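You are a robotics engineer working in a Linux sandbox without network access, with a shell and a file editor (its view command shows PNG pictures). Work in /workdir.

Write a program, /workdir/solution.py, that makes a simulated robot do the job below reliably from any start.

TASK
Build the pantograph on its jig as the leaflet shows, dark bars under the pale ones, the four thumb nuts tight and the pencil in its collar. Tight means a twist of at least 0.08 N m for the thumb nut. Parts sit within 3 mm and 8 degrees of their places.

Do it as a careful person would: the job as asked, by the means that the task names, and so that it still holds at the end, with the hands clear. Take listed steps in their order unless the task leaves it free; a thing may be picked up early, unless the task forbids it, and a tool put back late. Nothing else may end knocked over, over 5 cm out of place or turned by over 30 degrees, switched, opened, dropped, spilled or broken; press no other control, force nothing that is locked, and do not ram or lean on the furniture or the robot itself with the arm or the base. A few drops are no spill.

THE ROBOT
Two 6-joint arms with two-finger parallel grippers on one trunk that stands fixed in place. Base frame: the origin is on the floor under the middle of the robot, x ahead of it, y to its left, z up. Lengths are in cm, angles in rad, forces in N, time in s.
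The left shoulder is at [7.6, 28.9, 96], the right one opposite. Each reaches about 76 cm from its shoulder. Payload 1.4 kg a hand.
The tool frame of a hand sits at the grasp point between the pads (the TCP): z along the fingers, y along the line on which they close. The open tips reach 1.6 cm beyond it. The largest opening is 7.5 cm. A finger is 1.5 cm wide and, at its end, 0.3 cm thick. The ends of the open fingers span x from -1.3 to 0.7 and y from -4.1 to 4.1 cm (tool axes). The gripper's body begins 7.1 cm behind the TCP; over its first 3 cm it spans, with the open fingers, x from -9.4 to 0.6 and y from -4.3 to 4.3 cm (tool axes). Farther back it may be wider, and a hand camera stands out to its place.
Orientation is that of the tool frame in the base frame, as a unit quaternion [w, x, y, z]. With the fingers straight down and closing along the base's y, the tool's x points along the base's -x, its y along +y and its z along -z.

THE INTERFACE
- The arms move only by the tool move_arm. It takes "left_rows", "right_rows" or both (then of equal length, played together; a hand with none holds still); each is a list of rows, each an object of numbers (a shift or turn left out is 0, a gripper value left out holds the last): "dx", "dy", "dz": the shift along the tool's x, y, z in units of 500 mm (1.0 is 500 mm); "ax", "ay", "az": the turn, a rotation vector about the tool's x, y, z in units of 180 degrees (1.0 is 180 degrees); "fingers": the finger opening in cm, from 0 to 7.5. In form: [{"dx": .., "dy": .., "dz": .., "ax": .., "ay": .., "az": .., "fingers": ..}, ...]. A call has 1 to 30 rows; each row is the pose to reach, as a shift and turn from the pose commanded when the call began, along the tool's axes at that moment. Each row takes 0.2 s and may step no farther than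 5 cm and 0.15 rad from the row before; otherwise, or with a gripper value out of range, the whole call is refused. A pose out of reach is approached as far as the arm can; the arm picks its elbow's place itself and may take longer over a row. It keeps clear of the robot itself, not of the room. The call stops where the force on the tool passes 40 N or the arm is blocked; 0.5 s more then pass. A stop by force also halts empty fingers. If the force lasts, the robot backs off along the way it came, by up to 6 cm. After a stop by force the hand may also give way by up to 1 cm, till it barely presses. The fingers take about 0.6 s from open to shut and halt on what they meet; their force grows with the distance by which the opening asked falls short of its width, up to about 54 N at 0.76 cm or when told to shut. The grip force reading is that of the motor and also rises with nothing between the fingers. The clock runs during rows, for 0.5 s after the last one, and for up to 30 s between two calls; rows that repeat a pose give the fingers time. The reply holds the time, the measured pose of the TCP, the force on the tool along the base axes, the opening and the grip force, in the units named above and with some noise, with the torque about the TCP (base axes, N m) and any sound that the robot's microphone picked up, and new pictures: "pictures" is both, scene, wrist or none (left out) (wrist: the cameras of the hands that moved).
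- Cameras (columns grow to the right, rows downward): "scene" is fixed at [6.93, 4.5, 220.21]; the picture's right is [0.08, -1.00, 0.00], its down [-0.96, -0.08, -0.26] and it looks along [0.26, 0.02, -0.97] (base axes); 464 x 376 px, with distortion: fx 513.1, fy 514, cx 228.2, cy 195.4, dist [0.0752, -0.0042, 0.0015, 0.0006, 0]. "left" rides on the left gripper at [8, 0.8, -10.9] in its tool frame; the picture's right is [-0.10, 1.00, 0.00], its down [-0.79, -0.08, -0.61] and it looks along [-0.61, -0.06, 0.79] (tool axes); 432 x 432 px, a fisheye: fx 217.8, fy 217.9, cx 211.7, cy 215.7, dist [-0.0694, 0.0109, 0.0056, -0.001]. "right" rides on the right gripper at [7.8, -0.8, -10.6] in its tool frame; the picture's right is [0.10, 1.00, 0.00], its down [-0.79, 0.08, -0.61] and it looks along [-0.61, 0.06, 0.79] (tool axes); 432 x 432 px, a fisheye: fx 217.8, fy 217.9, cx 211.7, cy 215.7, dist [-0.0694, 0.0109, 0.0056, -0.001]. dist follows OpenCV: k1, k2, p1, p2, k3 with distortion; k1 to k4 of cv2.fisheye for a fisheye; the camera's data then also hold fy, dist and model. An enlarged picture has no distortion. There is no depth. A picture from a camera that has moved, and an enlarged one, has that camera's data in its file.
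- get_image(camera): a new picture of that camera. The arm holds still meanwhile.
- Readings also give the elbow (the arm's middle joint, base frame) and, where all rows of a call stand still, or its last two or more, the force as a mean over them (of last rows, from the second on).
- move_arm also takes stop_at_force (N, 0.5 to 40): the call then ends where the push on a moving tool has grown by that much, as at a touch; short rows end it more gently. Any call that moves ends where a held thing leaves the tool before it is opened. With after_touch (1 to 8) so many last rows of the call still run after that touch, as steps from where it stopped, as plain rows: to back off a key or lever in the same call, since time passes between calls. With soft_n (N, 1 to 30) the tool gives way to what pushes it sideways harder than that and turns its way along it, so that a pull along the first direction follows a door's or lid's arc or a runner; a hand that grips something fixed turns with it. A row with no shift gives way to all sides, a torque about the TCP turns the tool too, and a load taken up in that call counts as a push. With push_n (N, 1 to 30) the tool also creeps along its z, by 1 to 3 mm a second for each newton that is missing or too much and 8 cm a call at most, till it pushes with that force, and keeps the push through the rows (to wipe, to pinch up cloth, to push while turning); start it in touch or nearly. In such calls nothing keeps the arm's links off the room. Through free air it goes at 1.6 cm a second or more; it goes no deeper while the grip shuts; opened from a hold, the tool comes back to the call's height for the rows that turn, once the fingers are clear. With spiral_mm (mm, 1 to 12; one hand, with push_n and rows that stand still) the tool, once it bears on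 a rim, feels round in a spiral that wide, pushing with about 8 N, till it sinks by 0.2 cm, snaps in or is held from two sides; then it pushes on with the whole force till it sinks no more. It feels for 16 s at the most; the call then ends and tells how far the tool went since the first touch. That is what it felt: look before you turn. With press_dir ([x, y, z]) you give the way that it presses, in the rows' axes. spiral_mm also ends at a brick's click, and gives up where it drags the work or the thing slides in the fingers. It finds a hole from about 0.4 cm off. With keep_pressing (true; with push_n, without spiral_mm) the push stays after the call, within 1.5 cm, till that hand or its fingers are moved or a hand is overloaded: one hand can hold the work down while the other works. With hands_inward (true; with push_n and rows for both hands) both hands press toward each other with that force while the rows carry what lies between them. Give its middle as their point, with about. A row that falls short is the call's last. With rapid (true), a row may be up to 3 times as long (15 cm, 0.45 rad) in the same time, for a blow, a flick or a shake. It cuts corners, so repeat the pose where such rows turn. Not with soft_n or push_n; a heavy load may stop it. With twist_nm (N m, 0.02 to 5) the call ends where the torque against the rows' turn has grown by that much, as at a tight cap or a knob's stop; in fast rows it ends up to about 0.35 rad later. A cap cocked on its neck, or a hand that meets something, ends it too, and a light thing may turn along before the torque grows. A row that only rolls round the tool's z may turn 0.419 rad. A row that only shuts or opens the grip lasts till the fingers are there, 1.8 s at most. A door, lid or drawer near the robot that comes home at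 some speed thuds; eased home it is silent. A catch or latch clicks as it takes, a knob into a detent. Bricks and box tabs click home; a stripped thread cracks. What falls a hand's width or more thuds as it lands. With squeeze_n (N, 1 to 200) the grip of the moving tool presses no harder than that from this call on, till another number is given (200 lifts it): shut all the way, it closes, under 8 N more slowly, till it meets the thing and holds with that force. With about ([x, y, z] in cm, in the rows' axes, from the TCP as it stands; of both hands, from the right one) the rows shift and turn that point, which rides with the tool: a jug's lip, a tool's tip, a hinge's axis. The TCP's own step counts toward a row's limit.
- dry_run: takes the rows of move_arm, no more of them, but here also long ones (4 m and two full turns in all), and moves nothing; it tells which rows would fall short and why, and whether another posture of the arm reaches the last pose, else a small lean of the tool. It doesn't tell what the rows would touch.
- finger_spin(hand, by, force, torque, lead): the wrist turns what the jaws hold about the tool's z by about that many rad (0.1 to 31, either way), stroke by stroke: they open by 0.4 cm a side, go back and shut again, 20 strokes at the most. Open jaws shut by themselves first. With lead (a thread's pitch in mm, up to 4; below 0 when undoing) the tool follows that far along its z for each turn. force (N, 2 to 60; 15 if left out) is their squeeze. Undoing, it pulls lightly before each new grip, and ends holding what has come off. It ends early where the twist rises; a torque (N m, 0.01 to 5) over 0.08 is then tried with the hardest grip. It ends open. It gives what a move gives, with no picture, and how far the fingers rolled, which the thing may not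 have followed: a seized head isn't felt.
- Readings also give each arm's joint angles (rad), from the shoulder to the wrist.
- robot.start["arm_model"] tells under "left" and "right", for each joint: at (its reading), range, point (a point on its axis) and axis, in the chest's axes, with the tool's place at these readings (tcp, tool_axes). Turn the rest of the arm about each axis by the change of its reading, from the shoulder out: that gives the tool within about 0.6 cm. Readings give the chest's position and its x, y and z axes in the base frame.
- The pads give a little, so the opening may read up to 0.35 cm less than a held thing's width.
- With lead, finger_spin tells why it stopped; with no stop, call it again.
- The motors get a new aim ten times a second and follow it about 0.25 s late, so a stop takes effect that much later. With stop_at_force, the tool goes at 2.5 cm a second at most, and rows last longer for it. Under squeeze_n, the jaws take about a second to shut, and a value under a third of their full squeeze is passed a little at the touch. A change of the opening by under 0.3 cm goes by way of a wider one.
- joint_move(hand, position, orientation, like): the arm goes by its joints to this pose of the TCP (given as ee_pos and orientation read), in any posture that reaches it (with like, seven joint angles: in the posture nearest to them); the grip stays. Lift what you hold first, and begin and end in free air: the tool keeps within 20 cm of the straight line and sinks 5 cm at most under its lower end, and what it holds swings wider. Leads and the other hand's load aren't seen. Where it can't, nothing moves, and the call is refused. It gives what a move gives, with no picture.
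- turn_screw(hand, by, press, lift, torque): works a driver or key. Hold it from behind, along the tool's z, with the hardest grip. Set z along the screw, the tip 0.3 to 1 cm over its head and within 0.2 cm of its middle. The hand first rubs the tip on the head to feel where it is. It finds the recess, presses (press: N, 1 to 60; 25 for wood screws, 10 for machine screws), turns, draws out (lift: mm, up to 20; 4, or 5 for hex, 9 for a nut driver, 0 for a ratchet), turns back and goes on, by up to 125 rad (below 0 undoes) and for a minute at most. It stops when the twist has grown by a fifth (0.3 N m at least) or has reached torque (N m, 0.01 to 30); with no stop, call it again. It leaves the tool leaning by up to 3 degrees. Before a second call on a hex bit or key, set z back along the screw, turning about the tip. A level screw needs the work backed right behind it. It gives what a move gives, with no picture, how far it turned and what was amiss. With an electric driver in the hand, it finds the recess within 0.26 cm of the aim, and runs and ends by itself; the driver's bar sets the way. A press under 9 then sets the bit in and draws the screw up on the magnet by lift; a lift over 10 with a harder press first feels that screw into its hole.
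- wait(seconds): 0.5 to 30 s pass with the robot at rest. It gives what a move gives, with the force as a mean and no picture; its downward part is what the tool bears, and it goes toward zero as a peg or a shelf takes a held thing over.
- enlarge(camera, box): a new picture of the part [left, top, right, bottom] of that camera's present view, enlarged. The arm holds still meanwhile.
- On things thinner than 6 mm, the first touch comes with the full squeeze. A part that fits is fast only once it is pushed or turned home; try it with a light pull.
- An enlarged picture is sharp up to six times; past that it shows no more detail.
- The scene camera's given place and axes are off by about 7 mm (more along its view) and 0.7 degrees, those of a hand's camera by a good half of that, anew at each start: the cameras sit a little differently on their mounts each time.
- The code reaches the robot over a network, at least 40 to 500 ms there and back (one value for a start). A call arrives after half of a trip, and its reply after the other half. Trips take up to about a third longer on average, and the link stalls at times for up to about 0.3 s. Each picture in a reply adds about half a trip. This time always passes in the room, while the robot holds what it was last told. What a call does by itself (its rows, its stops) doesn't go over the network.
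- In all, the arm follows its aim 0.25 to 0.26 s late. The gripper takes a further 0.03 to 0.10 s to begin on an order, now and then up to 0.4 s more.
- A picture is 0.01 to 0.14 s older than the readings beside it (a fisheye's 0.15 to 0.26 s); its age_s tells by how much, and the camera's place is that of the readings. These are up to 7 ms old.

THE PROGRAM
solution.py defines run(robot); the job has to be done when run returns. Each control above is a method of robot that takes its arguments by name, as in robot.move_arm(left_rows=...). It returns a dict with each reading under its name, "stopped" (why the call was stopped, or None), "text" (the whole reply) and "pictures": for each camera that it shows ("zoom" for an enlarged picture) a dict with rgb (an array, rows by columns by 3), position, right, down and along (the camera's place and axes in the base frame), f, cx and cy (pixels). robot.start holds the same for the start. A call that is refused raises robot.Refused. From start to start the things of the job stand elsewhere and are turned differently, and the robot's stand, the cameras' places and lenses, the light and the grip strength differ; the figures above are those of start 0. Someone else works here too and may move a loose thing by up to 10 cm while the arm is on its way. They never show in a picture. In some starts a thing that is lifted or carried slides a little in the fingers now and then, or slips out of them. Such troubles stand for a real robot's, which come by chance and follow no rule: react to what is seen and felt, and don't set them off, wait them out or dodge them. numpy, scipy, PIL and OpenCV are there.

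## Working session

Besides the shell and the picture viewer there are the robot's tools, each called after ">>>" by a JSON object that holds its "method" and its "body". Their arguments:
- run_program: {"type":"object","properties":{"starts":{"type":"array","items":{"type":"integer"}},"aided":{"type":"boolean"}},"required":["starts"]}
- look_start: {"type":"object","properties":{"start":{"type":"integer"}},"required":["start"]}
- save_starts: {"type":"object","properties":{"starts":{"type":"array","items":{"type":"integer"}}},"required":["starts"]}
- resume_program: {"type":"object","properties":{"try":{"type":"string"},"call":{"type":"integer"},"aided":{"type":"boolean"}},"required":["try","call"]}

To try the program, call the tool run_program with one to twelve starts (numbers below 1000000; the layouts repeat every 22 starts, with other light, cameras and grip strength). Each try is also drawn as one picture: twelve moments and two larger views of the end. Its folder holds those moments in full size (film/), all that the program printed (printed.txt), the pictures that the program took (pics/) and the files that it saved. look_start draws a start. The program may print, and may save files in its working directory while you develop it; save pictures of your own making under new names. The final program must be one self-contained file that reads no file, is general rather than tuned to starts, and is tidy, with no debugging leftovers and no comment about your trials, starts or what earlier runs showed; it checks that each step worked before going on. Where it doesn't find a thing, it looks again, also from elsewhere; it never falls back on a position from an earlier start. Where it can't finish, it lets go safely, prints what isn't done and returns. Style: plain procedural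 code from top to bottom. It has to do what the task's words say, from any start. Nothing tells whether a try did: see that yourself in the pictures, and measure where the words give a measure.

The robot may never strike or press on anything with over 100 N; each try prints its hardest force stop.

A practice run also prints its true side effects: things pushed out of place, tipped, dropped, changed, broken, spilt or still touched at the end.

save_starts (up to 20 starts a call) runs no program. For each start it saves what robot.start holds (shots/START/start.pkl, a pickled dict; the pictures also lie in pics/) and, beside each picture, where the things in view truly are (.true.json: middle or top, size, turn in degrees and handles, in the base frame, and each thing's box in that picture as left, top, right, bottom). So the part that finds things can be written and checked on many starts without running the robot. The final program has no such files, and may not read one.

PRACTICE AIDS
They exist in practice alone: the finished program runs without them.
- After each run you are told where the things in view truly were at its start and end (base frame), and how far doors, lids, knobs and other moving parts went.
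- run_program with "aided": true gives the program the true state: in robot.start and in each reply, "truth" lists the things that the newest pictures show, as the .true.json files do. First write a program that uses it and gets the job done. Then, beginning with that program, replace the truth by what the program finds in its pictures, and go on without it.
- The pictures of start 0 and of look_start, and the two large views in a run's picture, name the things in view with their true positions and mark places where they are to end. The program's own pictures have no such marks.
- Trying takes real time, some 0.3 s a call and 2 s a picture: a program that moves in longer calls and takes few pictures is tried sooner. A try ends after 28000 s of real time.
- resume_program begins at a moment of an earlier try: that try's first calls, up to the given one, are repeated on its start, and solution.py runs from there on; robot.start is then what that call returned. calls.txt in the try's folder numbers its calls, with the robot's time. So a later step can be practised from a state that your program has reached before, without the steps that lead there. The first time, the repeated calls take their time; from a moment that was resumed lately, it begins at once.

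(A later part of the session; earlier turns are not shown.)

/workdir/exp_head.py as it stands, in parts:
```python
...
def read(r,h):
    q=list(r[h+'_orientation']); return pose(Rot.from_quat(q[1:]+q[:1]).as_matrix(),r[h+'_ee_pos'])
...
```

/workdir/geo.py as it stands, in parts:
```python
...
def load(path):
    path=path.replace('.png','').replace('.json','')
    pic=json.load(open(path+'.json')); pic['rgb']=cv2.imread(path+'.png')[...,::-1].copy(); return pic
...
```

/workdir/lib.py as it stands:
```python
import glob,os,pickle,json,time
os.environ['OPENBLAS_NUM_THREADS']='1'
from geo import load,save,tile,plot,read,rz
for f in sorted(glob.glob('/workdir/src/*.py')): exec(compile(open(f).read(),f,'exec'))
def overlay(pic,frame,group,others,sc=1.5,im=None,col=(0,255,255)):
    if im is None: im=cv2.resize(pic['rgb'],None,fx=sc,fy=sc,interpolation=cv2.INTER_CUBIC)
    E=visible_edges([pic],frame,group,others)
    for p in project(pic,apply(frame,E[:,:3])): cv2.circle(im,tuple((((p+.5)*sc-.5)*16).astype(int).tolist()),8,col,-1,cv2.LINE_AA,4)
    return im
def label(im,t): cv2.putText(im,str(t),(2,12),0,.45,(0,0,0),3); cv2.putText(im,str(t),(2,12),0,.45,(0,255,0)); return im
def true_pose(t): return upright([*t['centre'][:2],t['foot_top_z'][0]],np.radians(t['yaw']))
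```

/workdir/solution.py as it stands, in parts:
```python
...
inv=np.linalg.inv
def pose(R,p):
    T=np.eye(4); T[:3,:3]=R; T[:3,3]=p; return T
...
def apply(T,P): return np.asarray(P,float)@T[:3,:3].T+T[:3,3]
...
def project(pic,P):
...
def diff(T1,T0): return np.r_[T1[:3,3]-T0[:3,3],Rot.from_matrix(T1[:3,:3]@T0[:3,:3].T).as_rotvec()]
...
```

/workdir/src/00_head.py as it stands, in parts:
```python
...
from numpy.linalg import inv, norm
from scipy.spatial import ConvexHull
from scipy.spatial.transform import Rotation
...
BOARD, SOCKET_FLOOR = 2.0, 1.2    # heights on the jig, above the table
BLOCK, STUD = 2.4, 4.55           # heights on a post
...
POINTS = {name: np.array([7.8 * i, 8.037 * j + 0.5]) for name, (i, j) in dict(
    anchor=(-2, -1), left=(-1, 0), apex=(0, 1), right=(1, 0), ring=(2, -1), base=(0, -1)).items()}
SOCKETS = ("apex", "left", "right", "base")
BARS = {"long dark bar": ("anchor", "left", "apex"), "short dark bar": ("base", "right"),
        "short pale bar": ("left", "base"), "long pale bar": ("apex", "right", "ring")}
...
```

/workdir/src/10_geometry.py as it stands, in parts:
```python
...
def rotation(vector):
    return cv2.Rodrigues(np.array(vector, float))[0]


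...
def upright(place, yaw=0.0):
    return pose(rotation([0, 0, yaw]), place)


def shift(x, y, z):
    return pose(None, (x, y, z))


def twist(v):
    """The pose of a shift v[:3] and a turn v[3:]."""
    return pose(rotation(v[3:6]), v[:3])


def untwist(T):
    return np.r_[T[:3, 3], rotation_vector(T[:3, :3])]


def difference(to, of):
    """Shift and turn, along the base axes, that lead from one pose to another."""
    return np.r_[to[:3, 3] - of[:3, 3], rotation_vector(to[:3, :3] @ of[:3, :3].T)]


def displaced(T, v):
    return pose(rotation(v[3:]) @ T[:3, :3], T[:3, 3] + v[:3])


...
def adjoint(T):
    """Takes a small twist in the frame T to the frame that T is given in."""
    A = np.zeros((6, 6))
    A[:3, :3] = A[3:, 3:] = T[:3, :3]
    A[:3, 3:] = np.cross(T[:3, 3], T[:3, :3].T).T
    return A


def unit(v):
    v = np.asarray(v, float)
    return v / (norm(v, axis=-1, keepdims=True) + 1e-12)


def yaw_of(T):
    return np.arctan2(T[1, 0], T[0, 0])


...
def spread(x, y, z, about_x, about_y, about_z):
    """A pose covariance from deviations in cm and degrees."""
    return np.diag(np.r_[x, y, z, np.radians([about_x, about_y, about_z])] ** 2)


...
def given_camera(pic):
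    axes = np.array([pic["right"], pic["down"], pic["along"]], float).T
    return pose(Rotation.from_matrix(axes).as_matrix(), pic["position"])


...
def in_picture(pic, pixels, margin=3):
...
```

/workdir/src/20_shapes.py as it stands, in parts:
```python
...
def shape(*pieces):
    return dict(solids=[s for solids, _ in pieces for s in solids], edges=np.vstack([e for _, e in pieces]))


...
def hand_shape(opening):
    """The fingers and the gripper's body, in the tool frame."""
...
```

```bash
cd /workdir; cat > src/40_belief.py <<'EOF'


# ---------------------------------------------------------------- the arms' kinematics

HANDS = ("left", "right")
SHOULDER, UPPER_ARM, FOREARM, WRIST, TOOL = 2.0, 26.4, (-6.0, 24.5), 7.4, (4.4, 0, 16.63)
LINKS = np.array([(0, 0, 0), (SHOULDER, 0, 0), (0, 0, UPPER_ARM), (FOREARM[0], 0, FOREARM[1]), (0, 0, WRIST), (0, 0, 0)])
AXES = np.eye(3)[[2, 1, 1, 1, 0, 2]]
STRAIGHT = np.array([0, 0, 0, 0, np.pi / 2, 0])
LIMITS = np.array([(-2.5, -1.45, 0.55, -1.45, 0.15, -2.0), (2.5, 2.0, 2.85, 1.45, 3.0, 2.0)])


def chain(q):
    """The tool's pose in the arm's base, the twist of each joint and the weight's torque on it."""
    T, twists, places = pose(), [], []
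    for link, axis, angle in zip(LINKS, AXES, q - STRAIGHT):
        T = T @ pose(rotation(axis * angle), link)
        twists.append(T[:3, :3] @ axis)
        places.append(T[:3, 3])
    axes, places, T = np.array(twists), np.array(places), T @ shift(*TOOL)
    radii = np.r_[places[:5], apply(T, [[-4.4, 0, -11]])] @ [np.cos(q[0]), np.sin(q[0]), 0]
    weights = np.array([0, 0, 0.10, 0.045, 0.08, 0.08])
    torques = [(radii[k:] - radii[k]) @ weights[k:] for k in (1, 2, 3)]
    return T, np.c_[np.cross(places, axes), axes].T, np.r_[0, torques, 0, 0]


def unchain(T):
    """The joint angles for a pose of the tool in the arm's base; out of reach the elbow is straight."""
    wrist = apply(T, -np.array(TOOL))
    waist = np.arctan2(wrist[1], wrist[0])
    R = rotation([0, 0, -waist]) @ T[:3, :3]
    pitch = np.arctan2(R[0, 2], R[2, 2]) % (2 * np.pi)
    out, up = np.hypot(*wrist[:2]) - WRIST * np.sin(pitch) - SHOULDER, wrist[2] - WRIST * np.cos(pitch)
    forearm = np.hypot(*FOREARM)
    bend = np.arccos(np.clip((out ** 2 + up ** 2 - UPPER_ARM ** 2 - forearm ** 2) / (2 * UPPER_ARM * forearm), -1, 1))
    shoulder = np.arctan2(out, up) - np.arctan2(forearm * np.sin(bend), UPPER_ARM + forearm * np.cos(bend))
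    elbow = bend - np.arctan2(*FOREARM)
    return STRAIGHT + [waist, shoulder, elbow, pitch - shoulder - elbow, -np.arcsin(R[1, 2]), np.arctan2(R[1, 0], R[1, 1])]


def leeway(q):
    """How far the joints are from their limits; below zero a pose is out of reach."""
    return min((q - LIMITS[0]).min(), (LIMITS[1] - q).min())


# ---------------------------------------------------------------- what is believed about the cell
# Things form a tree: each has a pose in the frame of what carries it. One Kalman filter holds the
# doubt about all these poses and about the errors in the arms' joints.

things, arms, cell = {}, {}, {}


def new_unknowns(doubt):
    known = len(cell["doubt"])
    cell["doubt"] = block_diag(cell["doubt"], doubt)
    return slice(known, known + len(doubt))


def put(name, kind, carrier, T, doubt):
    """Sets a thing's pose anew, forgetting what was known of it."""
    at = things[name]["at"] if name in things else new_unknowns(doubt)
    cell["doubt"][at] = cell["doubt"][:, at] = 0
    cell["doubt"][at, at] = doubt
    things[name] = dict(kind=kind, carrier=carrier, pose=T, at=at)


def error_terms(q, side):
    """How offset, slack, play and sag add up to the error of each joint."""
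    return np.hstack([np.eye(6), np.eye(6), np.diag(side), np.diag(chain(q)[2])])


def locate(name):
    """A thing's pose in the base frame, and its twist for a change of each unknown."""
    if name is None:
        return pose(), np.zeros((6, len(cell["doubt"])))
    T, G = locate(things[name]["carrier"])
    if name in arms:
        arm = arms[name]
        terms = error_terms(arm["joints"], arm["side"])
        tool, twists, _ = chain(arm["joints"] + terms @ arm["errors"])
        G[:, arm["at"]] = adjoint(T) @ twists @ terms
        T = T @ tool
    T = T @ things[name]["pose"]
    G[:, things[name]["at"]] = adjoint(T)
    return T, G


def where(name, of=None):
    return inv(locate(of)[0]) @ locate(name)[0]


def relation(name, of):
    """A thing's pose in another's frame, and its twist, along its own axes, for each unknown."""
    (T, G), (U, V) = locate(name), locate(of)
    return inv(U) @ T, adjoint(inv(T)) @ (G - V)


def hand_over(name, carrier, doubt, T=None):
    """Lets something else carry a thing from now on; T is its new pose in the base frame, if it has moved."""
    relative, H = relation(name, carrier)
    at, change = things[name]["at"], np.eye(len(cell["doubt"]))
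    change[at] = H
    cell["doubt"] = change @ cell["doubt"] @ change.T
    cell["doubt"][at, at] += doubt
    things[name].update(carrier=carrier, pose=relative if T is None else inv(where(carrier)) @ T)


def learn(H, before, change, after):
    """Takes in that a relation, with the doubt before, has been found changed, with the doubt after."""
    gain = cell["doubt"] @ H.T @ inv(before)
    step = gain @ change
    doubt = cell["doubt"] - gain @ (before - after) @ gain.T
    cell["doubt"] = (doubt + doubt.T) / 2
    for thing in things.values():
        thing["pose"] = thing["pose"] @ twist(step[thing["at"]])
    for arm in arms.values():
        arm["errors"] = arm["errors"] + step[arm["at"]]


def tool_at(hand, q, side):
    """Where the tool truly is at these readings of the joints."""
    return where(hand + " base") @ chain(q + error_terms(q, side) @ arms[hand]["errors"])[0] @ things[hand]["pose"]


def joints_for(hand, T, side=np.zeros(6)):
    """What the joints will read when the tool truly has this pose."""
    q = unchain(inv(things[hand + " base"]["pose"]) @ T @ inv(things[hand]["pose"]))
    return q - error_terms(q, side) @ arms[hand]["errors"]


def read_pose(reply, hand):
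    w, x, y, z = reply[hand + "_orientation"]
    return pose(Rotation.from_quat([x, y, z, w]).as_matrix(), reply[hand + "_ee_pos"])


def read_joints(reply, hand, base):
    """The joints' readings, refined by the finer reading of the tool's pose."""
    q = np.delete(reply[hand + "_joint angles"], 2)
    T, twists, _ = chain(q)
    weights = np.array([0.08, 0.08, 0.08, 0.8, 0.8, 0.8])
    J = weights[:, None] * (adjoint(shift(*-T[:3, 3])) @ twists)
    return q + np.linalg.solve(J.T @ J + np.eye(6), J.T @ (weights * difference(inv(base) @ read_pose(reply, hand), T)))


def take_readings(reply):
    for hand, arm in arms.items():
        if hand + "_ee_pos" not in reply:
            continue
        q = read_joints(reply, hand, arm["base"])
        way = np.maximum(abs(q - arm["joints"]) - 0.001, 0)
        arm.update(joints=q, opening=reply[hand + "_grip_width"], force=np.array(reply[hand + "_ft_force"]),
                   side=np.tanh((arm["aim"] - q) / (0.15 * FRICTION)) if way.any() or arm["driven"] else arm["side"],
                   driven=False)
        kept, slack = np.exp(-way / 0.15), np.arange(6, 12) + arm["at"].start
        arm["errors"][6:12] *= kept
        cell["doubt"][slack] *= kept[:, None]
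        cell["doubt"][:, slack] *= kept
        cell["doubt"][slack, slack] += (1 - kept ** 2) * np.radians(0.12) ** 2


def begin(robot):
    """Sets up the belief from the first readings."""
    for store in (things, arms, cell):
        store.clear()
    cell.update(robot=robot, doubt=np.zeros((0, 0)), pictures={})
    start = robot.start
    put("scene camera", None, None, given_camera(start["pictures"]["scene"]), spread(0.8, 0.8, 1.5, 0.7, 0.7, 0.7))
    for hand in HANDS:
        base = shift(*start["arm_model"][hand]["point"][0][:2], round(start["chest position"][2], 1))
        q = read_joints(start, hand, base)
        deviations = np.radians(np.repeat([2.0, 0.12, 0.05, 0.15], 6))
        arms[hand] = dict(base=base, joints=q, aim=q, side=np.zeros(6), driven=False, holds=None,
                          friction=np.array([FRICTION, FRICTION]), at=new_unknowns(np.diag(deviations ** 2)),
                          errors=np.r_[np.zeros(12), -PLAY, np.zeros(6)])
        put(hand + " base", None, None, base, spread(0.4, 0.4, 0.4, 0.3, 0.3, 0.1))
        put(hand, "hand", hand + " base", pose(), spread(0.2, 0.2, 0.3, 0.3, 0.3, 0.1))
        put(hand + " camera", None, hand, inv(read_pose(start, hand)) @ given_camera(start["pictures"][hand]),
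            spread(0.3, 0.3, 0.3, 0.35, 0.35, 0.35))
    take_readings(start)
EOF
cat > src/45_move.py <<'EOF'


# ---------------------------------------------------------------- moving

FRICTION = np.radians([0.35, 1.35, 1.0, 0.85, 0.7, 0.77])    # by this much each joint trails its aim
PLAY = np.radians([0.16, 0.1, 0.02, 0.17, 0.17, 0.2])        # and the link trails its motor
JUMP = np.radians([0.08, 0.2, 0.2, 0.1, 0.1, 0.15])          # how inexact a small step of each joint is


def row_to(start, T, fingers):
    step = untwist(inv(start) @ T) / [50, 50, 50, np.pi, np.pi, np.pi]
    row = dict(zip(("dx", "dy", "dz", "ax", "ay", "az"), map(float, step)))
    return row if fingers is None else dict(row, fingers=float(np.clip(fingers, 0, 7.5)))


def send(hand, aims, picture=False, **options):
    """Plays a list of (joint aims, finger opening or None), one row each unless a step is too long."""
    arm, rows = arms[hand], []
    last = arm["aim"]
    for q, fingers in aims:
        poses = [chain(last + (q - last) * k / 4)[0] for k in range(5)]
        steps = np.array([difference(b, a) for a, b in zip(poses, poses[1:])])
        count = 1 + int(4 * max(norm(steps[:, :3], axis=1).max() / 4.5, norm(steps[:, 3:], axis=1).max() / 0.135))
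        rows += [(last + (q - last) * k / count, fingers) for k in range(1, count + 1)]
        last = q
    cell["pictures"].clear()
    while rows:
        part, rows = rows[:22], rows[22:]
        start = chain(arm["aim"])[0]
        reply = cell["robot"].move_arm(**{hand + "_rows": [row_to(start, chain(q)[0], fingers) for q, fingers in part]},
                                       pictures="wrist" if picture and not rows else "none", **options)
        arm.update(aim=part[-1][0], driven=True)
        take_readings(reply)
        cell["pictures"].update(reply["pictures"])
    return reply


def leads(hand, path, fingers=None, tension=0.4, rest=2):
    """Aims that lead the joints along a path of readings, ahead of it by their friction."""
    arm, aims = arms[hand], []
    last, side = path[0], np.sign(arm["side"])
    for q in path[1:]:
        moves = abs(q - last) > 3e-4
        turns = moves & (np.sign(q - last) != side)
        side = np.where(moves, np.sign(q - last), side)
        lead = side * np.where(side > 0, *arm["friction"]) * np.where(moves, 1, 0.4)
        if turns.any() or not aims:
            aims.append((last + lead * np.where(moves, 0.85, 1), fingers))
        aims.append((q + lead, fingers))
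        last = q
    return aims + aims[-1:] * rest + [(last + tension * side * FRICTION, fingers)]


def straight(hand, start, end, step):
    """The joints' readings along a straight way between two poses of the tool, without the first."""
    change = difference(end, start)
    count = 1 + int(max(norm(change[:3]) / step, norm(change[3:]) / 0.1))
    poses = [displaced(start, change * k / count) for k in range(count + 1)]
    plain = np.array([joints_for(hand, T) for T in poses])
    return [joints_for(hand, T, side) for T, side in zip(poses[1:], np.sign(np.diff(plain, axis=0)))]


def glide(hand, *poses, step=1.5, fingers=None, picture=False):
    """Moves the tool through some poses on straight lines."""
    path = [arms[hand]["joints"]]
    for start, end in zip((where(hand),) + poses, poses):
        path += straight(hand, start, end, step)
    return send(hand, leads(hand, path, fingers), picture)


def set_fingers(hand, opening, rows=1, picture=False, **options):
    send(hand, [(arms[hand]["aim"], opening)] * rows, picture, **options)
    return arms[hand]["opening"]


def raised(T, height):
    return shift(0, 0, height) @ T


def miss(hand, goal, point):
    """The shift of a point (tool frame) and the turn that would bring the tool to a pose; and each joint's share."""
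    T = where(hand)
    twists = adjoint(shift(*-apply(T, point)) @ where(hand + " base")) @ chain(arms[hand]["joints"])[1]
    return difference(goal @ shift(*point), T @ shift(*point)), twists


def home_in(hand, goal, point, tolerance, above=0.0, tries=8):
    """Nudges the fewest joints till the tool has a pose. Tells how many tolerances it is still off.

    With above, it stays that much higher, at the place from which the shoulder alone lowers it to the pose.
    """
    arm, extra = arms[hand], np.zeros(6)
    tolerance = np.r_[tolerance[:3], np.radians(tolerance[3:])]
    for attempt in range(tries + 1):
        error, J = miss(hand, goal, point)
        weigh = np.eye(6)
        if above:
            weigh[[0, 1, 3, 4], 2] = -J[[0, 1, 3, 4], 1] / J[2, 1]
        error, J = (weigh @ error + [0, 0, above, 0, 0, 0]) / tolerance, weigh @ J / tolerance[:, None]
        best, change = error @ error - 0.3, None
        for chosen in itertools.product((0, 1), repeat=6):
            step = np.linalg.lstsq(J * chosen, error, rcond=1e-9)[0] * chosen
            cost = norm(error - J @ step) ** 2 + norm(J * chosen * JUMP) ** 2 * (0.15 if attempt < 2 else 0.5)
            if cost < best:
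                best, change = cost, step
        if abs(error).max() < 1 or change is None or attempt == tries:
            break
        before, way = arm["joints"], np.sign(change)
        extra = np.where(extra * way > 0, extra, 0)
        change += abs(way) * (arm["side"] - way) * arm["errors"][12:18]
        send(hand, leads(hand, [before, before + change + extra]))
        extra += np.clip(change - (arm["joints"] - before), -0.3 * FRICTION, 0.3 * FRICTION) * abs(way) * 0.7
    return abs(error).max()
EOF
cat > src/50_look.py <<'EOF'


# ---------------------------------------------------------------- looking

def shape_of(name):
    kind = things[name]["kind"]
    return hand_shape(round(arms[name]["opening"], 2)) if kind == "hand" else SHAPES.get(kind)


def picture(camera):
    """What a camera sees now."""
    if camera not in cell["pictures"]:
        cell["pictures"][camera] = cell["robot"].get_image(camera=camera)["pictures"][camera]
    return cell["pictures"][camera]


def close_up(camera, place, radius):
    """An enlarged picture round a place in the base frame, in a list that is empty if it is out of view."""
    pic = cell["robot"].start["pictures"][camera]
    point = apply(inv(where(camera + " camera")), place)
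    pixel, size = project(pic, point), np.array(pic["rgb"].shape[1::-1])
    if point[2] < 1 or not in_picture(pic, pixel):
        return []
    half = np.clip(pic["f"] * radius / norm(point) / size[0], 1 / 12, 1 / 4) * size
    middle = np.clip(pixel, half, size - half)
    box = np.r_[middle - half, middle + half].astype(int).tolist()
    return [cell["robot"].enlarge(camera=camera, box=box)["pictures"]["zoom"]]


def observe(camera, name, pics, least=0.35):
    """Fits a thing to pictures and, if enough of its edges are met, learns from it. Gives the share met."""
    eye = camera + " camera"
    frame, H = relation(name, eye)
    view = unit(frame[:3, 3]) @ frame[:3, :3]
    noise = spread(0.01, 0.01, 0.01, 0.1, 0.1, 0.05)
    noise[:3, :3] += np.outer(view, view) * (0.003 * norm(frame[:3, 3])) ** 2
    before = H @ cell["doubt"] @ H.T + noise
    to_camera = inv(where(eye))
    others = [(shape_of(other), to_camera @ where(other)) for other in things if other != name and shape_of(other)]
    found, after, met = fit(pics, frame, [(shape_of(name), pose())], others, before) if pics else (frame, before, 0.0)
    if met > least:
        learn(H, before, untwist(inv(frame) @ found), after)
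    return met


def inspect(camera, name, point=(0, 0, 0), radius=2.5, least=0.35):
    """Observes a thing in a close-up of one of its points."""
    return observe(camera, name, close_up(camera, apply(where(name), point), radius), least)
EOF
sed -i 's/^from scipy.spatial import ConvexHull/from scipy.linalg import block_diag\nfrom scipy.spatial import ConvexHull/' src/00_head.py
cat > dev_tail.py <<'EOF'


# ================= DEV ONLY
import pickle, time, traceback, copy
np.set_printoptions(suppress=True, linewidth=220, precision=3)
LOG = []
def say(*a): print(f"[{DEV['n']} {DEV['t']:.0f}s]", *a, file=open('say.txt', 'a'))
DEV = dict(n=0, t=0, truth=[])
class Proxy:
    def __init__(s, r): s._r = r; s.start = r.start; s.Refused = r.Refused
    def __getattr__(s, name):
        def f(**kw):
            r = getattr(s._r, name)(**kw); DEV['n'] += 1; DEV['t'] = r.get('t', DEV['t'])
            if r.get('truth'): DEV['truth'] = r['truth']
            for k, p in r['pictures'].items():
                p['id'] = f"{DEV['n']}_{k}"
            LOG.append(dict(k='call', n=DEV['n'], name=name, kw={k: (len(v) if 'rows' in k else v) for k, v in kw.items()}, r={k: v for k, v in r.items() if k != 'pictures'},
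                            pics={p['id']: dict(p, rgb=cv2.imencode('.jpg', p['rgb'], [1, 97, cv2.IMWRITE_JPEG_SAMPLING_FACTOR, cv2.IMWRITE_JPEG_SAMPLING_FACTOR_444])[1]) for p in r['pictures'].values()}))
            if r.get('stopped'): say('STOPPED', name, r['stopped'])
            return r
        return f
_fit, _observe, _send, _home_in = fit, observe, send, home_in
def fit(pics, frame, group, others, doubt):
    out = _fit(pics, frame, group, others, doubt); DEV['fit'] = (frame, doubt, out); return out
def observe(camera, name, pics, *a, **k):
    C = inv(where(camera + ' camera'))
    scene = {o: (things[o]['kind'], arms[o]['opening'] if o in arms else None, C @ where(o)) for o in things if shape_of(o)}
    DEV['fit'] = None; met = _observe(camera, name, pics, *a, **k)
    if DEV['fit']:
        f, d, (F, after, m) = DEV['fit']; v = untwist(inv(f) @ F); T = where(name)
        LOG.append(dict(k='obs', n=DEV['n'], name=name, pics=[p.get('id') for p in pics], scene=scene, frame=f, doubt=d, found=F, after=after, met=m, T=T, truth=DEV['truth']))
        say('  obs', camera, name, f'met {m:.2f} d', v[:3].round(2), np.degrees(v[3:]).round(1), f'chi {np.sqrt(v @ inv(d) @ v):.1f} sd', np.sqrt(np.diag(after))[:3].round(3), 'at', T[:3, 3].round(2))
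    else: say('  obs', camera, name, 'no picture')
    return met
def send(hand, aims, *a, **k):
    q0, a0 = arms[hand]['joints'], arms[hand]['aim']; r = _send(hand, aims, *a, **k)
    LOG.append(dict(k='send', n=DEV['n'], hand=hand, q0=q0, a0=a0, aims=aims, q=arms[hand]['joints'], T=where(hand), nudge=DEV.get('nudge'))); return r
def home_in(hand, goal, point, *a, **k):
    n = DEV['n']; e0 = miss(hand, goal, point)[0]; DEV['nudge'] = True; out = _home_in(hand, goal, point, *a, **k); DEV['nudge'] = False; e = miss(hand, goal, point)[0]
    say('  home', hand, DEV['n'] - n, 'nudges', f'{out:.1f}', 'from', e0[:3].round(2), 'to', e[:3].round(2), np.degrees(e[3:]).round(1)); return out
def truth_near(word, place):
    c = [t for t in DEV['truth'] if word in t['name']]
    if not c: return None
    t = min(c, key=lambda t: norm(np.array(t['centre']) - place)); return t['centre'][:2], t['foot_top_z'], t['yaw'], t['tilt']
def state(h): return f"lag {np.degrees(arms[h]['aim'] - arms[h]['joints']).round(1)} F {arms[h]['force']} w {arms[h]['opening']}"
def from_truth():
    KIND = {'pantograph jig': 'jig', 'pivot post': 'post', 'thumb nut': 'nut', 'red pencil stub': 'pencil', 'pencil block': 'block', **{b: b for b in BARS}}
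    for t in cell['robot'].get_image(camera='scene')['truth']:
        if t['name'] in KIND:
            k = KIND[t['name']]; name = f"{k} {sum(x['kind'] == k for x in things.values())}" if k in ('post', 'nut') else k
            put(name, k, None, upright([*t['centre'][:2], t['foot_top_z'][0]], np.radians(t['yaw'])), spread(.3, .3, .01, .05, .05, 2))
_run = run
def run(robot):
    t0 = time.time()
    try: _run(Proxy(robot))
    except Exception: say(traceback.format_exc()); print(traceback.format_exc()[-600:])
    finally:
        say('wall', time.time() - t0, 'cpu', time.process_time())
        pickle.dump(LOG, open('log.pkl', 'wb'))
EOF
cat > e1.py <<'EOF'

def pinch(tip, yaw, tilt):
    x = -0.1 + 0.65 * np.clip(tilt / 0.7, -1, 1)
    corner = 0.55 if tilt > 0 else -0.75
    return pose(rotation([0, 0, yaw]) @ rotation([0, np.pi - tilt, 0]), np.add(tip, [0, 0, (corner - x) * np.sin(tilt)])) @ shift(-x, 0, -1.6)
def radial(h, p): d = p[:2] - arms[h]['base'][:2, 3]; return np.arctan2(d[1], d[0])
def pick(h, name, G, opening, mid, word):
    glide(h, raised(where(h), max(0, 88 - where(h)[2, 3])), raised(where(name) @ G, 11), step=3, fingers=opening, picture=True)
    observe(h, 'jig', [picture(h)]); inspect(h, name, (0, 0, mid), 4)
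    glide(h, raised(where(name) @ G, 3.5)); inspect(h, name, (0, 0, mid), 3)
    glide(h, where(name) @ G, step=0.7); inspect(h, name, (0, 0, mid), 3)
    home_in(h, where(name) @ G, (0, 0, 1), (.12, .12, .12, 1.5, 1.5, 3))
    set_fingers(h, 0, 2); say('gripped', state(h))
    hand_over(name, h, spread(.15, .15, .03, 1, 1, 3))
    glide(h, raised(where(h), 10), picture=True); inspect(h, name, (0, 0, mid), 2.8); say('truth', truth_near(word, where(name)[:3, 3]), 'in hand', untwist(where(name, h) @ G))
def hover(h, name, goal, look, mid, word, tol):
    G = lambda: where(h, name)
    glide(h, raised(goal() @ G(), 8), step=3, picture=True); observe(h, 'jig', [picture(h)])
    glide(h, raised(goal() @ G(), 2), picture=True); look()
    glide(h, raised(goal() @ G(), .5), step=.5, picture=True); look(); inspect(h, name, (0, 0, mid), 2.8)
    home_in(h, goal() @ G(), where(name, h)[:3, 3], tol, above=.3)
    picture(h); look()
    home_in(h, goal() @ G(), where(name, h)[:3, 3], tol, above=.3)
    say('hover', (where(name)[:3, 3] - goal()[:3, 3]), 'goal', goal()[:3, 3], 'truth', truth_near(word, where(name)[:3, 3]))
    e, J = miss(h, goal() @ G(), where(name, h)[:3, 3]); q = arms[h]['joints']; dq = np.eye(6)[1] * (e[2] - .3) / J[2, 1]
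    send(h, leads(h, [q + dq * s for s in (0, .33, .66, 1)]), True)
    say('lowered', (where(name)[:3, 3] - goal()[:3, 3]), state(h), 'truth', truth_near(word, where(name)[:3, 3])); close_up(h, where(name)[:3, 3], 3)
def run(robot):
    begin(robot); h = 'right'
    glide('left', pose(rotation([0, np.pi, 0]), [28, 42, 96]), step=4)
    glide(h, pose(rotation([0, np.pi, 0]), [28, -42, 96]), step=4, fingers=4)
    from_truth(); inspect(h, h, (0, 0, -1), 4.5)
    J = where('jig'); yaw = radial(h, J[:3, 3])
    for d, y in (((-6, -6, 18), 0), ((-3, -12, 13), .6), ((-8, 0, 12), -.6)):
        glide(h, pinch(J[:3, 3] + d, yaw + y, 0), step=3, picture=True); observe(h, 'jig', [picture(h)])
    near = lambda kind: min((n for n in things if things[n]['kind'] == kind and things[n]['carrier'] is None), key=lambda n: abs(norm(where(n)[:2, 3] - [6, -30]) - 36))
    sock = min(SOCKETS, key=lambda s: norm(apply(J, [*POINTS[s], 0])[:2] - [6, -30]))
    post = near('post'); P = where(post)
    pick(h, post, pinch((0, 0, 1.25), np.round((radial(h, P[:3, 3]) - yaw_of(P)) / (np.pi / 2)) * np.pi / 2, 0), 3.6, 2.2, 'post')
    S = where('jig') @ shift(*POINTS[sock], BOARD); G = where(h, post)
    k = max(range(4), key=lambda k: -abs(joints_for(h, S @ upright((0, 0, 0), k * np.pi / 2) @ G)[5]))
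    goal = lambda z=BOARD - .1: where('jig') @ upright([*POINTS[sock], z], k * np.pi / 2)
    hover(h, post, goal, lambda: observe(h, 'jig', [picture(h)] + close_up(h, goal()[:3, 3], 3)), 2.2, 'post', (.05, .05, .12, 1.5, 1.5, 1.5))
    glide(h, goal(SOCKET_FLOOR - .4) @ where(h, post), step=.25, picture=True)
    say('seated', (where(post)[:3, 3] - goal(SOCKET_FLOOR)[:3, 3]), state(h), 'truth', truth_near('post', where(post)[:3, 3]))
    set_fingers(h, 3.2); hand_over(post, 'jig', spread(.05, .05, .02, 1, 1, 2), goal(SOCKET_FLOOR))
    glide(h, raised(where(h), 6), picture=True); observe(h, 'jig', [picture(h)]); inspect(h, post, (0, 0, 2.5), 2.8); say('post', truth_near('post', where(post)[:3, 3]))
    nut = near('nut'); P = where(nut)
    pick(h, nut, pinch((0, 0, .35), radial(h, P[:3, 3]) - yaw_of(P), 0), 4.2, .7, 'nut')
    ny = radial(h, where(post)[:3, 3]) - radial(h, P[:3, 3]) + yaw_of(P)
    goal = lambda z=STUD - .05: upright(apply(where(post), [0, 0, z]), ny)
    def look(): observe(h, 'jig', [picture(h)]); inspect(h, post, (0, 0, 3), 2.8)
    hover(h, nut, goal, look, .7, 'nut', (.04, .04, .12, 1.2, 1.2, 10))
    for i in range(2):
        glide(h, raised(where(h), -.3), step=.15, picture=True)
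        say('pushed', (where(nut)[:3, 3] - goal(STUD)[:3, 3]), state(h), 'truth', truth_near('nut', where(nut)[:3, 3]))
    for by in (3, 6, 12, 25, 25):
        r = robot.finger_spin(hand=h, by=by, force=15, torque=0.12, lead=1); take_readings(r); say(r['stopped'], r['text'])
        robot.get_image(camera=h); close_up(h, where(nut)[:3, 3], 3); say('spun', by, truth_near('nut', where(nut)[:3, 3]), truth_near('post', where(post)[:3, 3]))
    r = robot.move_arm(right_rows=[dict(dz=-.04), dict(dz=-.08), dict(dz=-.12)], pictures='wrist'); say(r['text'])
EOF
cat > mk.sh <<'EOF'
#!/bin/bash
# mk.sh [extra files]: dev build
cd /workdir; cat src/*.py "$@" dev_tail.py > solution.py; python3 -c "import solution"
EOF
chmod +x mk.sh; ./mk.sh e1.py; cat > t6.py <<'EOF'
from lib import *
class R: start=pickle.load(open('shots/0/start.pkl','rb'))
begin(R)
for h in HANDS:
    print(arms[h]['joints'],R.start[h+'_joint angles'],difference(where(h),read_pose(R.start,h)))
for k in range(3):
    q=np.random.uniform(*LIMITS)*[.3,.5,1,1,1,1]; print(q,unchain(chain(q)[0])-q,chain(q)[2])
t=time.time(); [chain(q) for i in range(100)]; print(time.time()-t)
EOF
python3 t6.py
```

```text
[-0.104  0.102  1.877  1.681  1.872  0.216] [0.6, 0.386, 0.0, 1.445, 1.307, 1.581, 0.592] [-12.756  15.379   3.806  -0.327   0.509  -0.225]
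[-0.691  0.083  1.655  1.408  1.573 -0.677] [-0.691, 0.082, 0.0, 1.655, 1.408, 1.573, -0.677] [-0.004  0.007  0.001 -0.001 -0.001 -0.   ]
[ 0.146  0.254  0.996  1.267  1.363 -1.621] [ 0.  0. -0.  0.  0.  0.] [0.    7.349 5.328 0.949 0.    0.   ]
[0.637 0.582 1.984 0.208 2.542 1.565] [-0.  0. -0.  0.  0. -0.] [0.    8.71  4.283 0.517 0.    0.   ]
[ 0.003  0.223  2.6    0.746  2.295 -1.452] [ 0. -0.  0.  0.  0.  0.] [ 0.     3.89   2.106 -0.631  0.     0.   ]
0.011607170104980469
```

```bash
cd /workdir; python3 -c "
import pickle
s=pickle.load(open('shots/0/start.pkl','rb'))
for h in('left','right'): print(s['arm_model'][h])"
```

```text
{'at': [0.60074, 0.38519, 0.0, 1.44531, 1.30655, 1.58074, 0.59219], 'range': [[-2.58309, 3.01942], [-1.53589, 2.05949], [0.0, 0.0], [0.03491, 3.05433], [-1.53589, 1.53589], [0.03491, 3.10669], [-2.05949, 2.05949]], 'point': [[6.0, 30.0, -4.09], [7.65, 28.87, 0.0], [7.65, 28.87, 0.0], [15.83, 23.26, 24.46], [36.64, 9.0, 23.97], [39.92, 6.75, 16.59], [36.7, 9.01, 13.04]], 'axis': [[0.0, 0.0, -1.0], [0.5653, 0.8249, 0.0], [0.0, 0.0, 0.0], [0.5653, 0.8249, 0.0], [0.5653, 0.8249, 0.0], [0.8249, -0.5653, 0.0044], [-0.0093, -0.0057, 0.9999]], 'slides': [False, False, False, False, False, False, False], 'tcp': [32.42, 9.12, -0.1], 'tool_axes': [[-0.9999, 0.0085, -0.0092], [0.0085, 0.9999, 0.0058], [0.0093, 0.0057, -0.9999]]}
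{'at': [-0.6915, 0.0829, 0.0, 1.6551, 1.40883, 1.57324, -0.67719], 'range': [[-2.58309, 3.01942], [-1.53589, 2.05949], [0.0, 0.0], [0.03491, 3.05433], [-1.53589, 1.53589], [0.03491, 3.10669], [-2.05949, 2.05949]], 'point': [[6.0, -30.0, -4.09], [7.54, -31.27, 0.0], [7.54, -31.27, 0.0], [9.23, -32.67, 26.31], [28.6, -48.71, 28.15], [31.61, -51.21, 20.73], [28.55, -48.68, 17.22]], 'axis': [[0.0, 0.0, 1.0], [0.6377, 0.7703, 0.0], [0.0, 0.0, 0.0], [0.6377, 0.7703, 0.0], [0.6377, 0.7703, 0.0], [-0.7703, 0.6377, 0.0052], [-0.0056, 0.0014, -1.0]], 'slides': [False, False, False, False, False, False, False], 'tcp': [24.08, -48.6, 4.14], 'tool_axes': [[-0.9999, 0.0144, 0.0057], [0.0144, 0.9999, 0.0013], [-0.0056, 0.0014, -1.0]]}
```

```bash
cd /workdir; python3 - <<'EOF'
p='src/40_belief.py'; s=open(p).read()
s=s.replace('''    q = np.delete(reply[hand + "_joint angles"], 2)
''','''    mirror = [-1, 1, 1, 1, -1, -1] if hand == "left" else 1
    q = STRAIGHT + (np.delete(reply[hand + "_joint angles"], 2) - STRAIGHT) * mirror
''')
open(p,'w').write(s)
EOF
python3 t6.py | head -2; ./mk.sh e1.py
```

```text
[-0.601  0.386  1.445  1.308  1.561 -0.592] [0.6, 0.386, 0.0, 1.445, 1.307, 1.581, 0.592] [ 0.004  0.001 -0.002  0.    -0.    -0.   ]
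[-0.691  0.083  1.655  1.408  1.573 -0.677] [-0.691, 0.082, 0.0, 1.655, 1.408, 1.573, -0.677] [-0.004  0.007  0.001 -0.001 -0.001 -0.   ]
```

>>> {"method": "run_program", "body": {"starts": [0,4,1], "aided": true}}

```text
start 0: the program ran to its end; ended at 253 s after 88 calls; force stops 0; side effects: none; picture: runs/009_start0/film.png
truly, at the start (base frame, cm): pantograph jig middle [45.7, -3.0, 76.5], turned -90.0 degrees; pivot post middle [61.1, -36.0, 76.3], turned 0.0 degrees; pivot post middle [27.4, -21.7, 76.3], turned -33.0 degrees; pivot post middle [61.8, -16.8, 76.3], turned 169.0 degrees; pivot post middle [42.0, -26.7, 76.3], turned -129.0 degrees; long dark bar middle [39.1, 29.3, 75.7], turned 10.0 degrees; short dark bar middle [37.5, 39.2, 75.7], turned 10.0 degrees; short pale bar middle [40.0, 24.4, 75.7], turned 10.0 degrees; long pale bar middle [38.3, 34.3, 76.4], turned 10.0 degrees; red pencil stub middle [59.7, -26.3, 78.7], turned 117.0 degrees; thumb nut middle [30.1, -8.2, 74.7], turned 99.0 degrees; thumb nut middle [33.5, -25.4, 74.7], turned -172.0 degrees; thumb nut middle [48.8, -29.0, 74.7], turned -79.0 degrees; thumb nut middle [30.0, -2.9, 74.7], turned -134.0 degrees; bar rest middle [38.7, 31.8, 74.7], turned -80.0 degrees
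truly, at the end (base frame, cm): pantograph jig middle [45.7, -3.0, 76.5], turned -90.0 degrees; pivot post middle [61.1, -36.0, 76.3], turned 0.0 degrees; pivot post middle [27.4, -21.7, 76.3], turned -33.0 degrees; pivot post middle [61.8, -16.8, 76.3], turned 169.0 degrees; pivot post middle [37.8, -2.8, 77.6], turned -90.0 degrees; long dark bar middle [39.1, 29.3, 75.7], turned 10.0 degrees; short dark bar middle [37.5, 39.2, 75.7], turned 10.0 degrees; short pale bar middle [40.0, 24.4, 75.7], turned 10.0 degrees; long pale bar middle [38.3, 34.3, 76.4], turned 10.0 degrees; red pencil stub middle [59.7, -26.3, 78.7], turned 117.0 degrees; thumb nut middle [30.1, -8.2, 74.7], turned 99.0 degrees; thumb nut middle [33.5, -25.4, 74.7], turned -172.0 degrees; thumb nut middle [48.8, -29.0, 74.7], turned -79.0 degrees; thumb nut middle [37.2, -2.7, 80.1], turned -136.0 degrees; bar rest middle [38.7, 31.8, 74.7], turned -80.0 degrees; address label middle [49.2, 54.5, 81.5], turned -90.0 degrees

start 4: the program ran to its end; ended at 201 s after 93 calls; force stops 0; side effects: none; picture: runs/009_start4/film.png
truly, at the start (base frame, cm): pantograph jig middle [45.7, -3.0, 76.5], turned -90.0 degrees; pivot post middle [68.9, -37.0, 76.3], turned -145.0 degrees; pivot post middle [34.1, -37.5, 76.3], turned -143.0 degrees; pivot post middle [50.4, -37.2, 76.3], turned 180.0 degrees; pivot post middle [71.2, -33.1, 76.3], turned -74.0 degrees; long dark bar middle [42.4, 30.2, 75.7], turned -24.0 degrees; short dark bar middle [46.5, 39.3, 75.7], turned -24.0 degrees; short pale bar middle [40.3, 25.7, 75.7], turned -24.0 degrees; long pale bar middle [44.4, 34.8, 76.4], turned -24.0 degrees; red pencil stub middle [53.9, -25.6, 78.7], turned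 91.0 degrees; thumb nut middle [52.3, -31.3, 74.7], turned -161.0 degrees; thumb nut middle [60.8, -25.3, 74.7], turned 46.0 degrees; thumb nut middle [40.3, -28.4, 74.7], turned 62.0 degrees; thumb nut middle [29.3, -31.0, 74.7], turned -169.0 degrees; bar rest middle [43.4, 32.5, 74.7], turned -114.0 degrees; pencil block middle [53.9, -25.7, 76.0], turned 91.0 degrees
truly, at the end (base frame, cm): pantograph jig middle [45.7, -3.0, 76.5], turned -90.0 degrees; pivot post middle [68.9, -37.0, 76.3], turned -145.0 degrees; pivot post middle [37.2, -0.7, 76.9], turned -101.0 degrees; pivot post middle [50.4, -37.2, 76.3], turned 180.0 degrees; pivot post middle [71.2, -33.1, 76.3], turned -74.0 degrees; long dark bar middle [42.4, 30.2, 75.7], turned -24.0 degrees; short dark bar middle [46.5, 39.3, 75.7], turned -24.0 degrees; short pale bar middle [40.3, 25.7, 75.7], turned -24.0 degrees; long pale bar middle [44.4, 34.8, 76.4], turned -24.0 degrees; red pencil stub middle [53.9, -25.6, 78.7], turned 91.0 degrees; thumb nut middle [52.3, -31.3, 74.7], turned -161.0 degrees; thumb nut middle [60.8, -25.3, 74.7], turned 46.0 degrees; thumb nut middle [34.7, -0.2, 77.0], turned -101.0 degrees; thumb nut middle [29.3, -31.0, 74.7], turned -169.0 degrees; bar rest middle [43.4, 32.5, 74.7], turned -114.0 degrees; address label middle [49.2, 54.5, 81.5], turned -90.0 degrees

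start 1: the program ran to its end; ended at 157 s after 80 calls; force stops 0; side effects: none; picture: runs/009_start1/film.png
truly, at the start (base frame, cm): pantograph jig middle [40.7, -3.0, 76.5], turned -90.0 degrees; pivot post middle [25.5, -27.3, 76.3], turned -58.0 degrees; pivot post middle [47.8, -25.1, 76.3], turned 74.0 degrees; pivot post middle [29.2, -36.6, 76.3], turned 64.0 degrees; pivot post middle [48.8, -35.1, 76.3], turned -142.0 degrees; long dark bar middle [41.1, 26.1, 75.7], turned -12.0 degrees; short dark bar middle [43.2, 35.9, 75.7], turned -12.0 degrees; short pale bar middle [40.1, 21.3, 75.7], turned -12.0 degrees; long pale bar middle [42.2, 31.0, 76.4], turned -12.0 degrees; red pencil stub middle [60.5, -27.8, 78.7], turned 69.0 degrees; thumb nut middle [34.0, -30.3, 74.7], turned -115.0 degrees; thumb nut middle [23.5, -1.2, 74.7], turned 13.0 degrees; thumb nut middle [30.0, -25.5, 74.7], turned 39.0 degrees; thumb nut middle [42.3, -32.7, 74.7], turned -157.0 degrees; bar rest middle [41.7, 28.6, 74.7], turned -102.0 degrees; pencil block middle [60.5, -27.9, 76.0], turned 69.0 degrees
truly, at the end (base frame, cm): pantograph jig middle [40.7, -3.0, 76.5], turned -90.0 degrees; pivot post middle [25.5, -27.3, 76.3], turned -58.0 degrees; pivot post middle [37.1, -2.1, 77.0], turned -63.0 degrees; pivot post middle [29.2, -36.6, 76.3], turned 64.0 degrees; pivot post middle [48.8, -35.1, 76.3], turned -142.0 degrees; long dark bar middle [41.1, 26.1, 75.7], turned -12.0 degrees; short dark bar middle [43.2, 35.9, 75.7], turned -12.0 degrees; short pale bar middle [40.1, 21.3, 75.7], turned -12.0 degrees; long pale bar middle [42.2, 31.0, 76.4], turned -12.0 degrees; red pencil stub middle [60.5, -27.8, 78.7],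 turned 69.0 degrees; thumb nut middle [34.0, -30.3, 74.7], turned -115.0 degrees; thumb nut middle [23.5, -1.2, 74.7], turned 13.0 degrees; thumb nut middle [30.0, -25.5, 74.7], turned 39.0 degrees; thumb nut middle [39.3, -0.7, 77.0], turned 124.0 degrees; address label middle [44.2, 54.5, 81.5], turned -90.0 degrees; bar rest middle [41.7, 28.6, 74.7], turned -102.0 degrees
```

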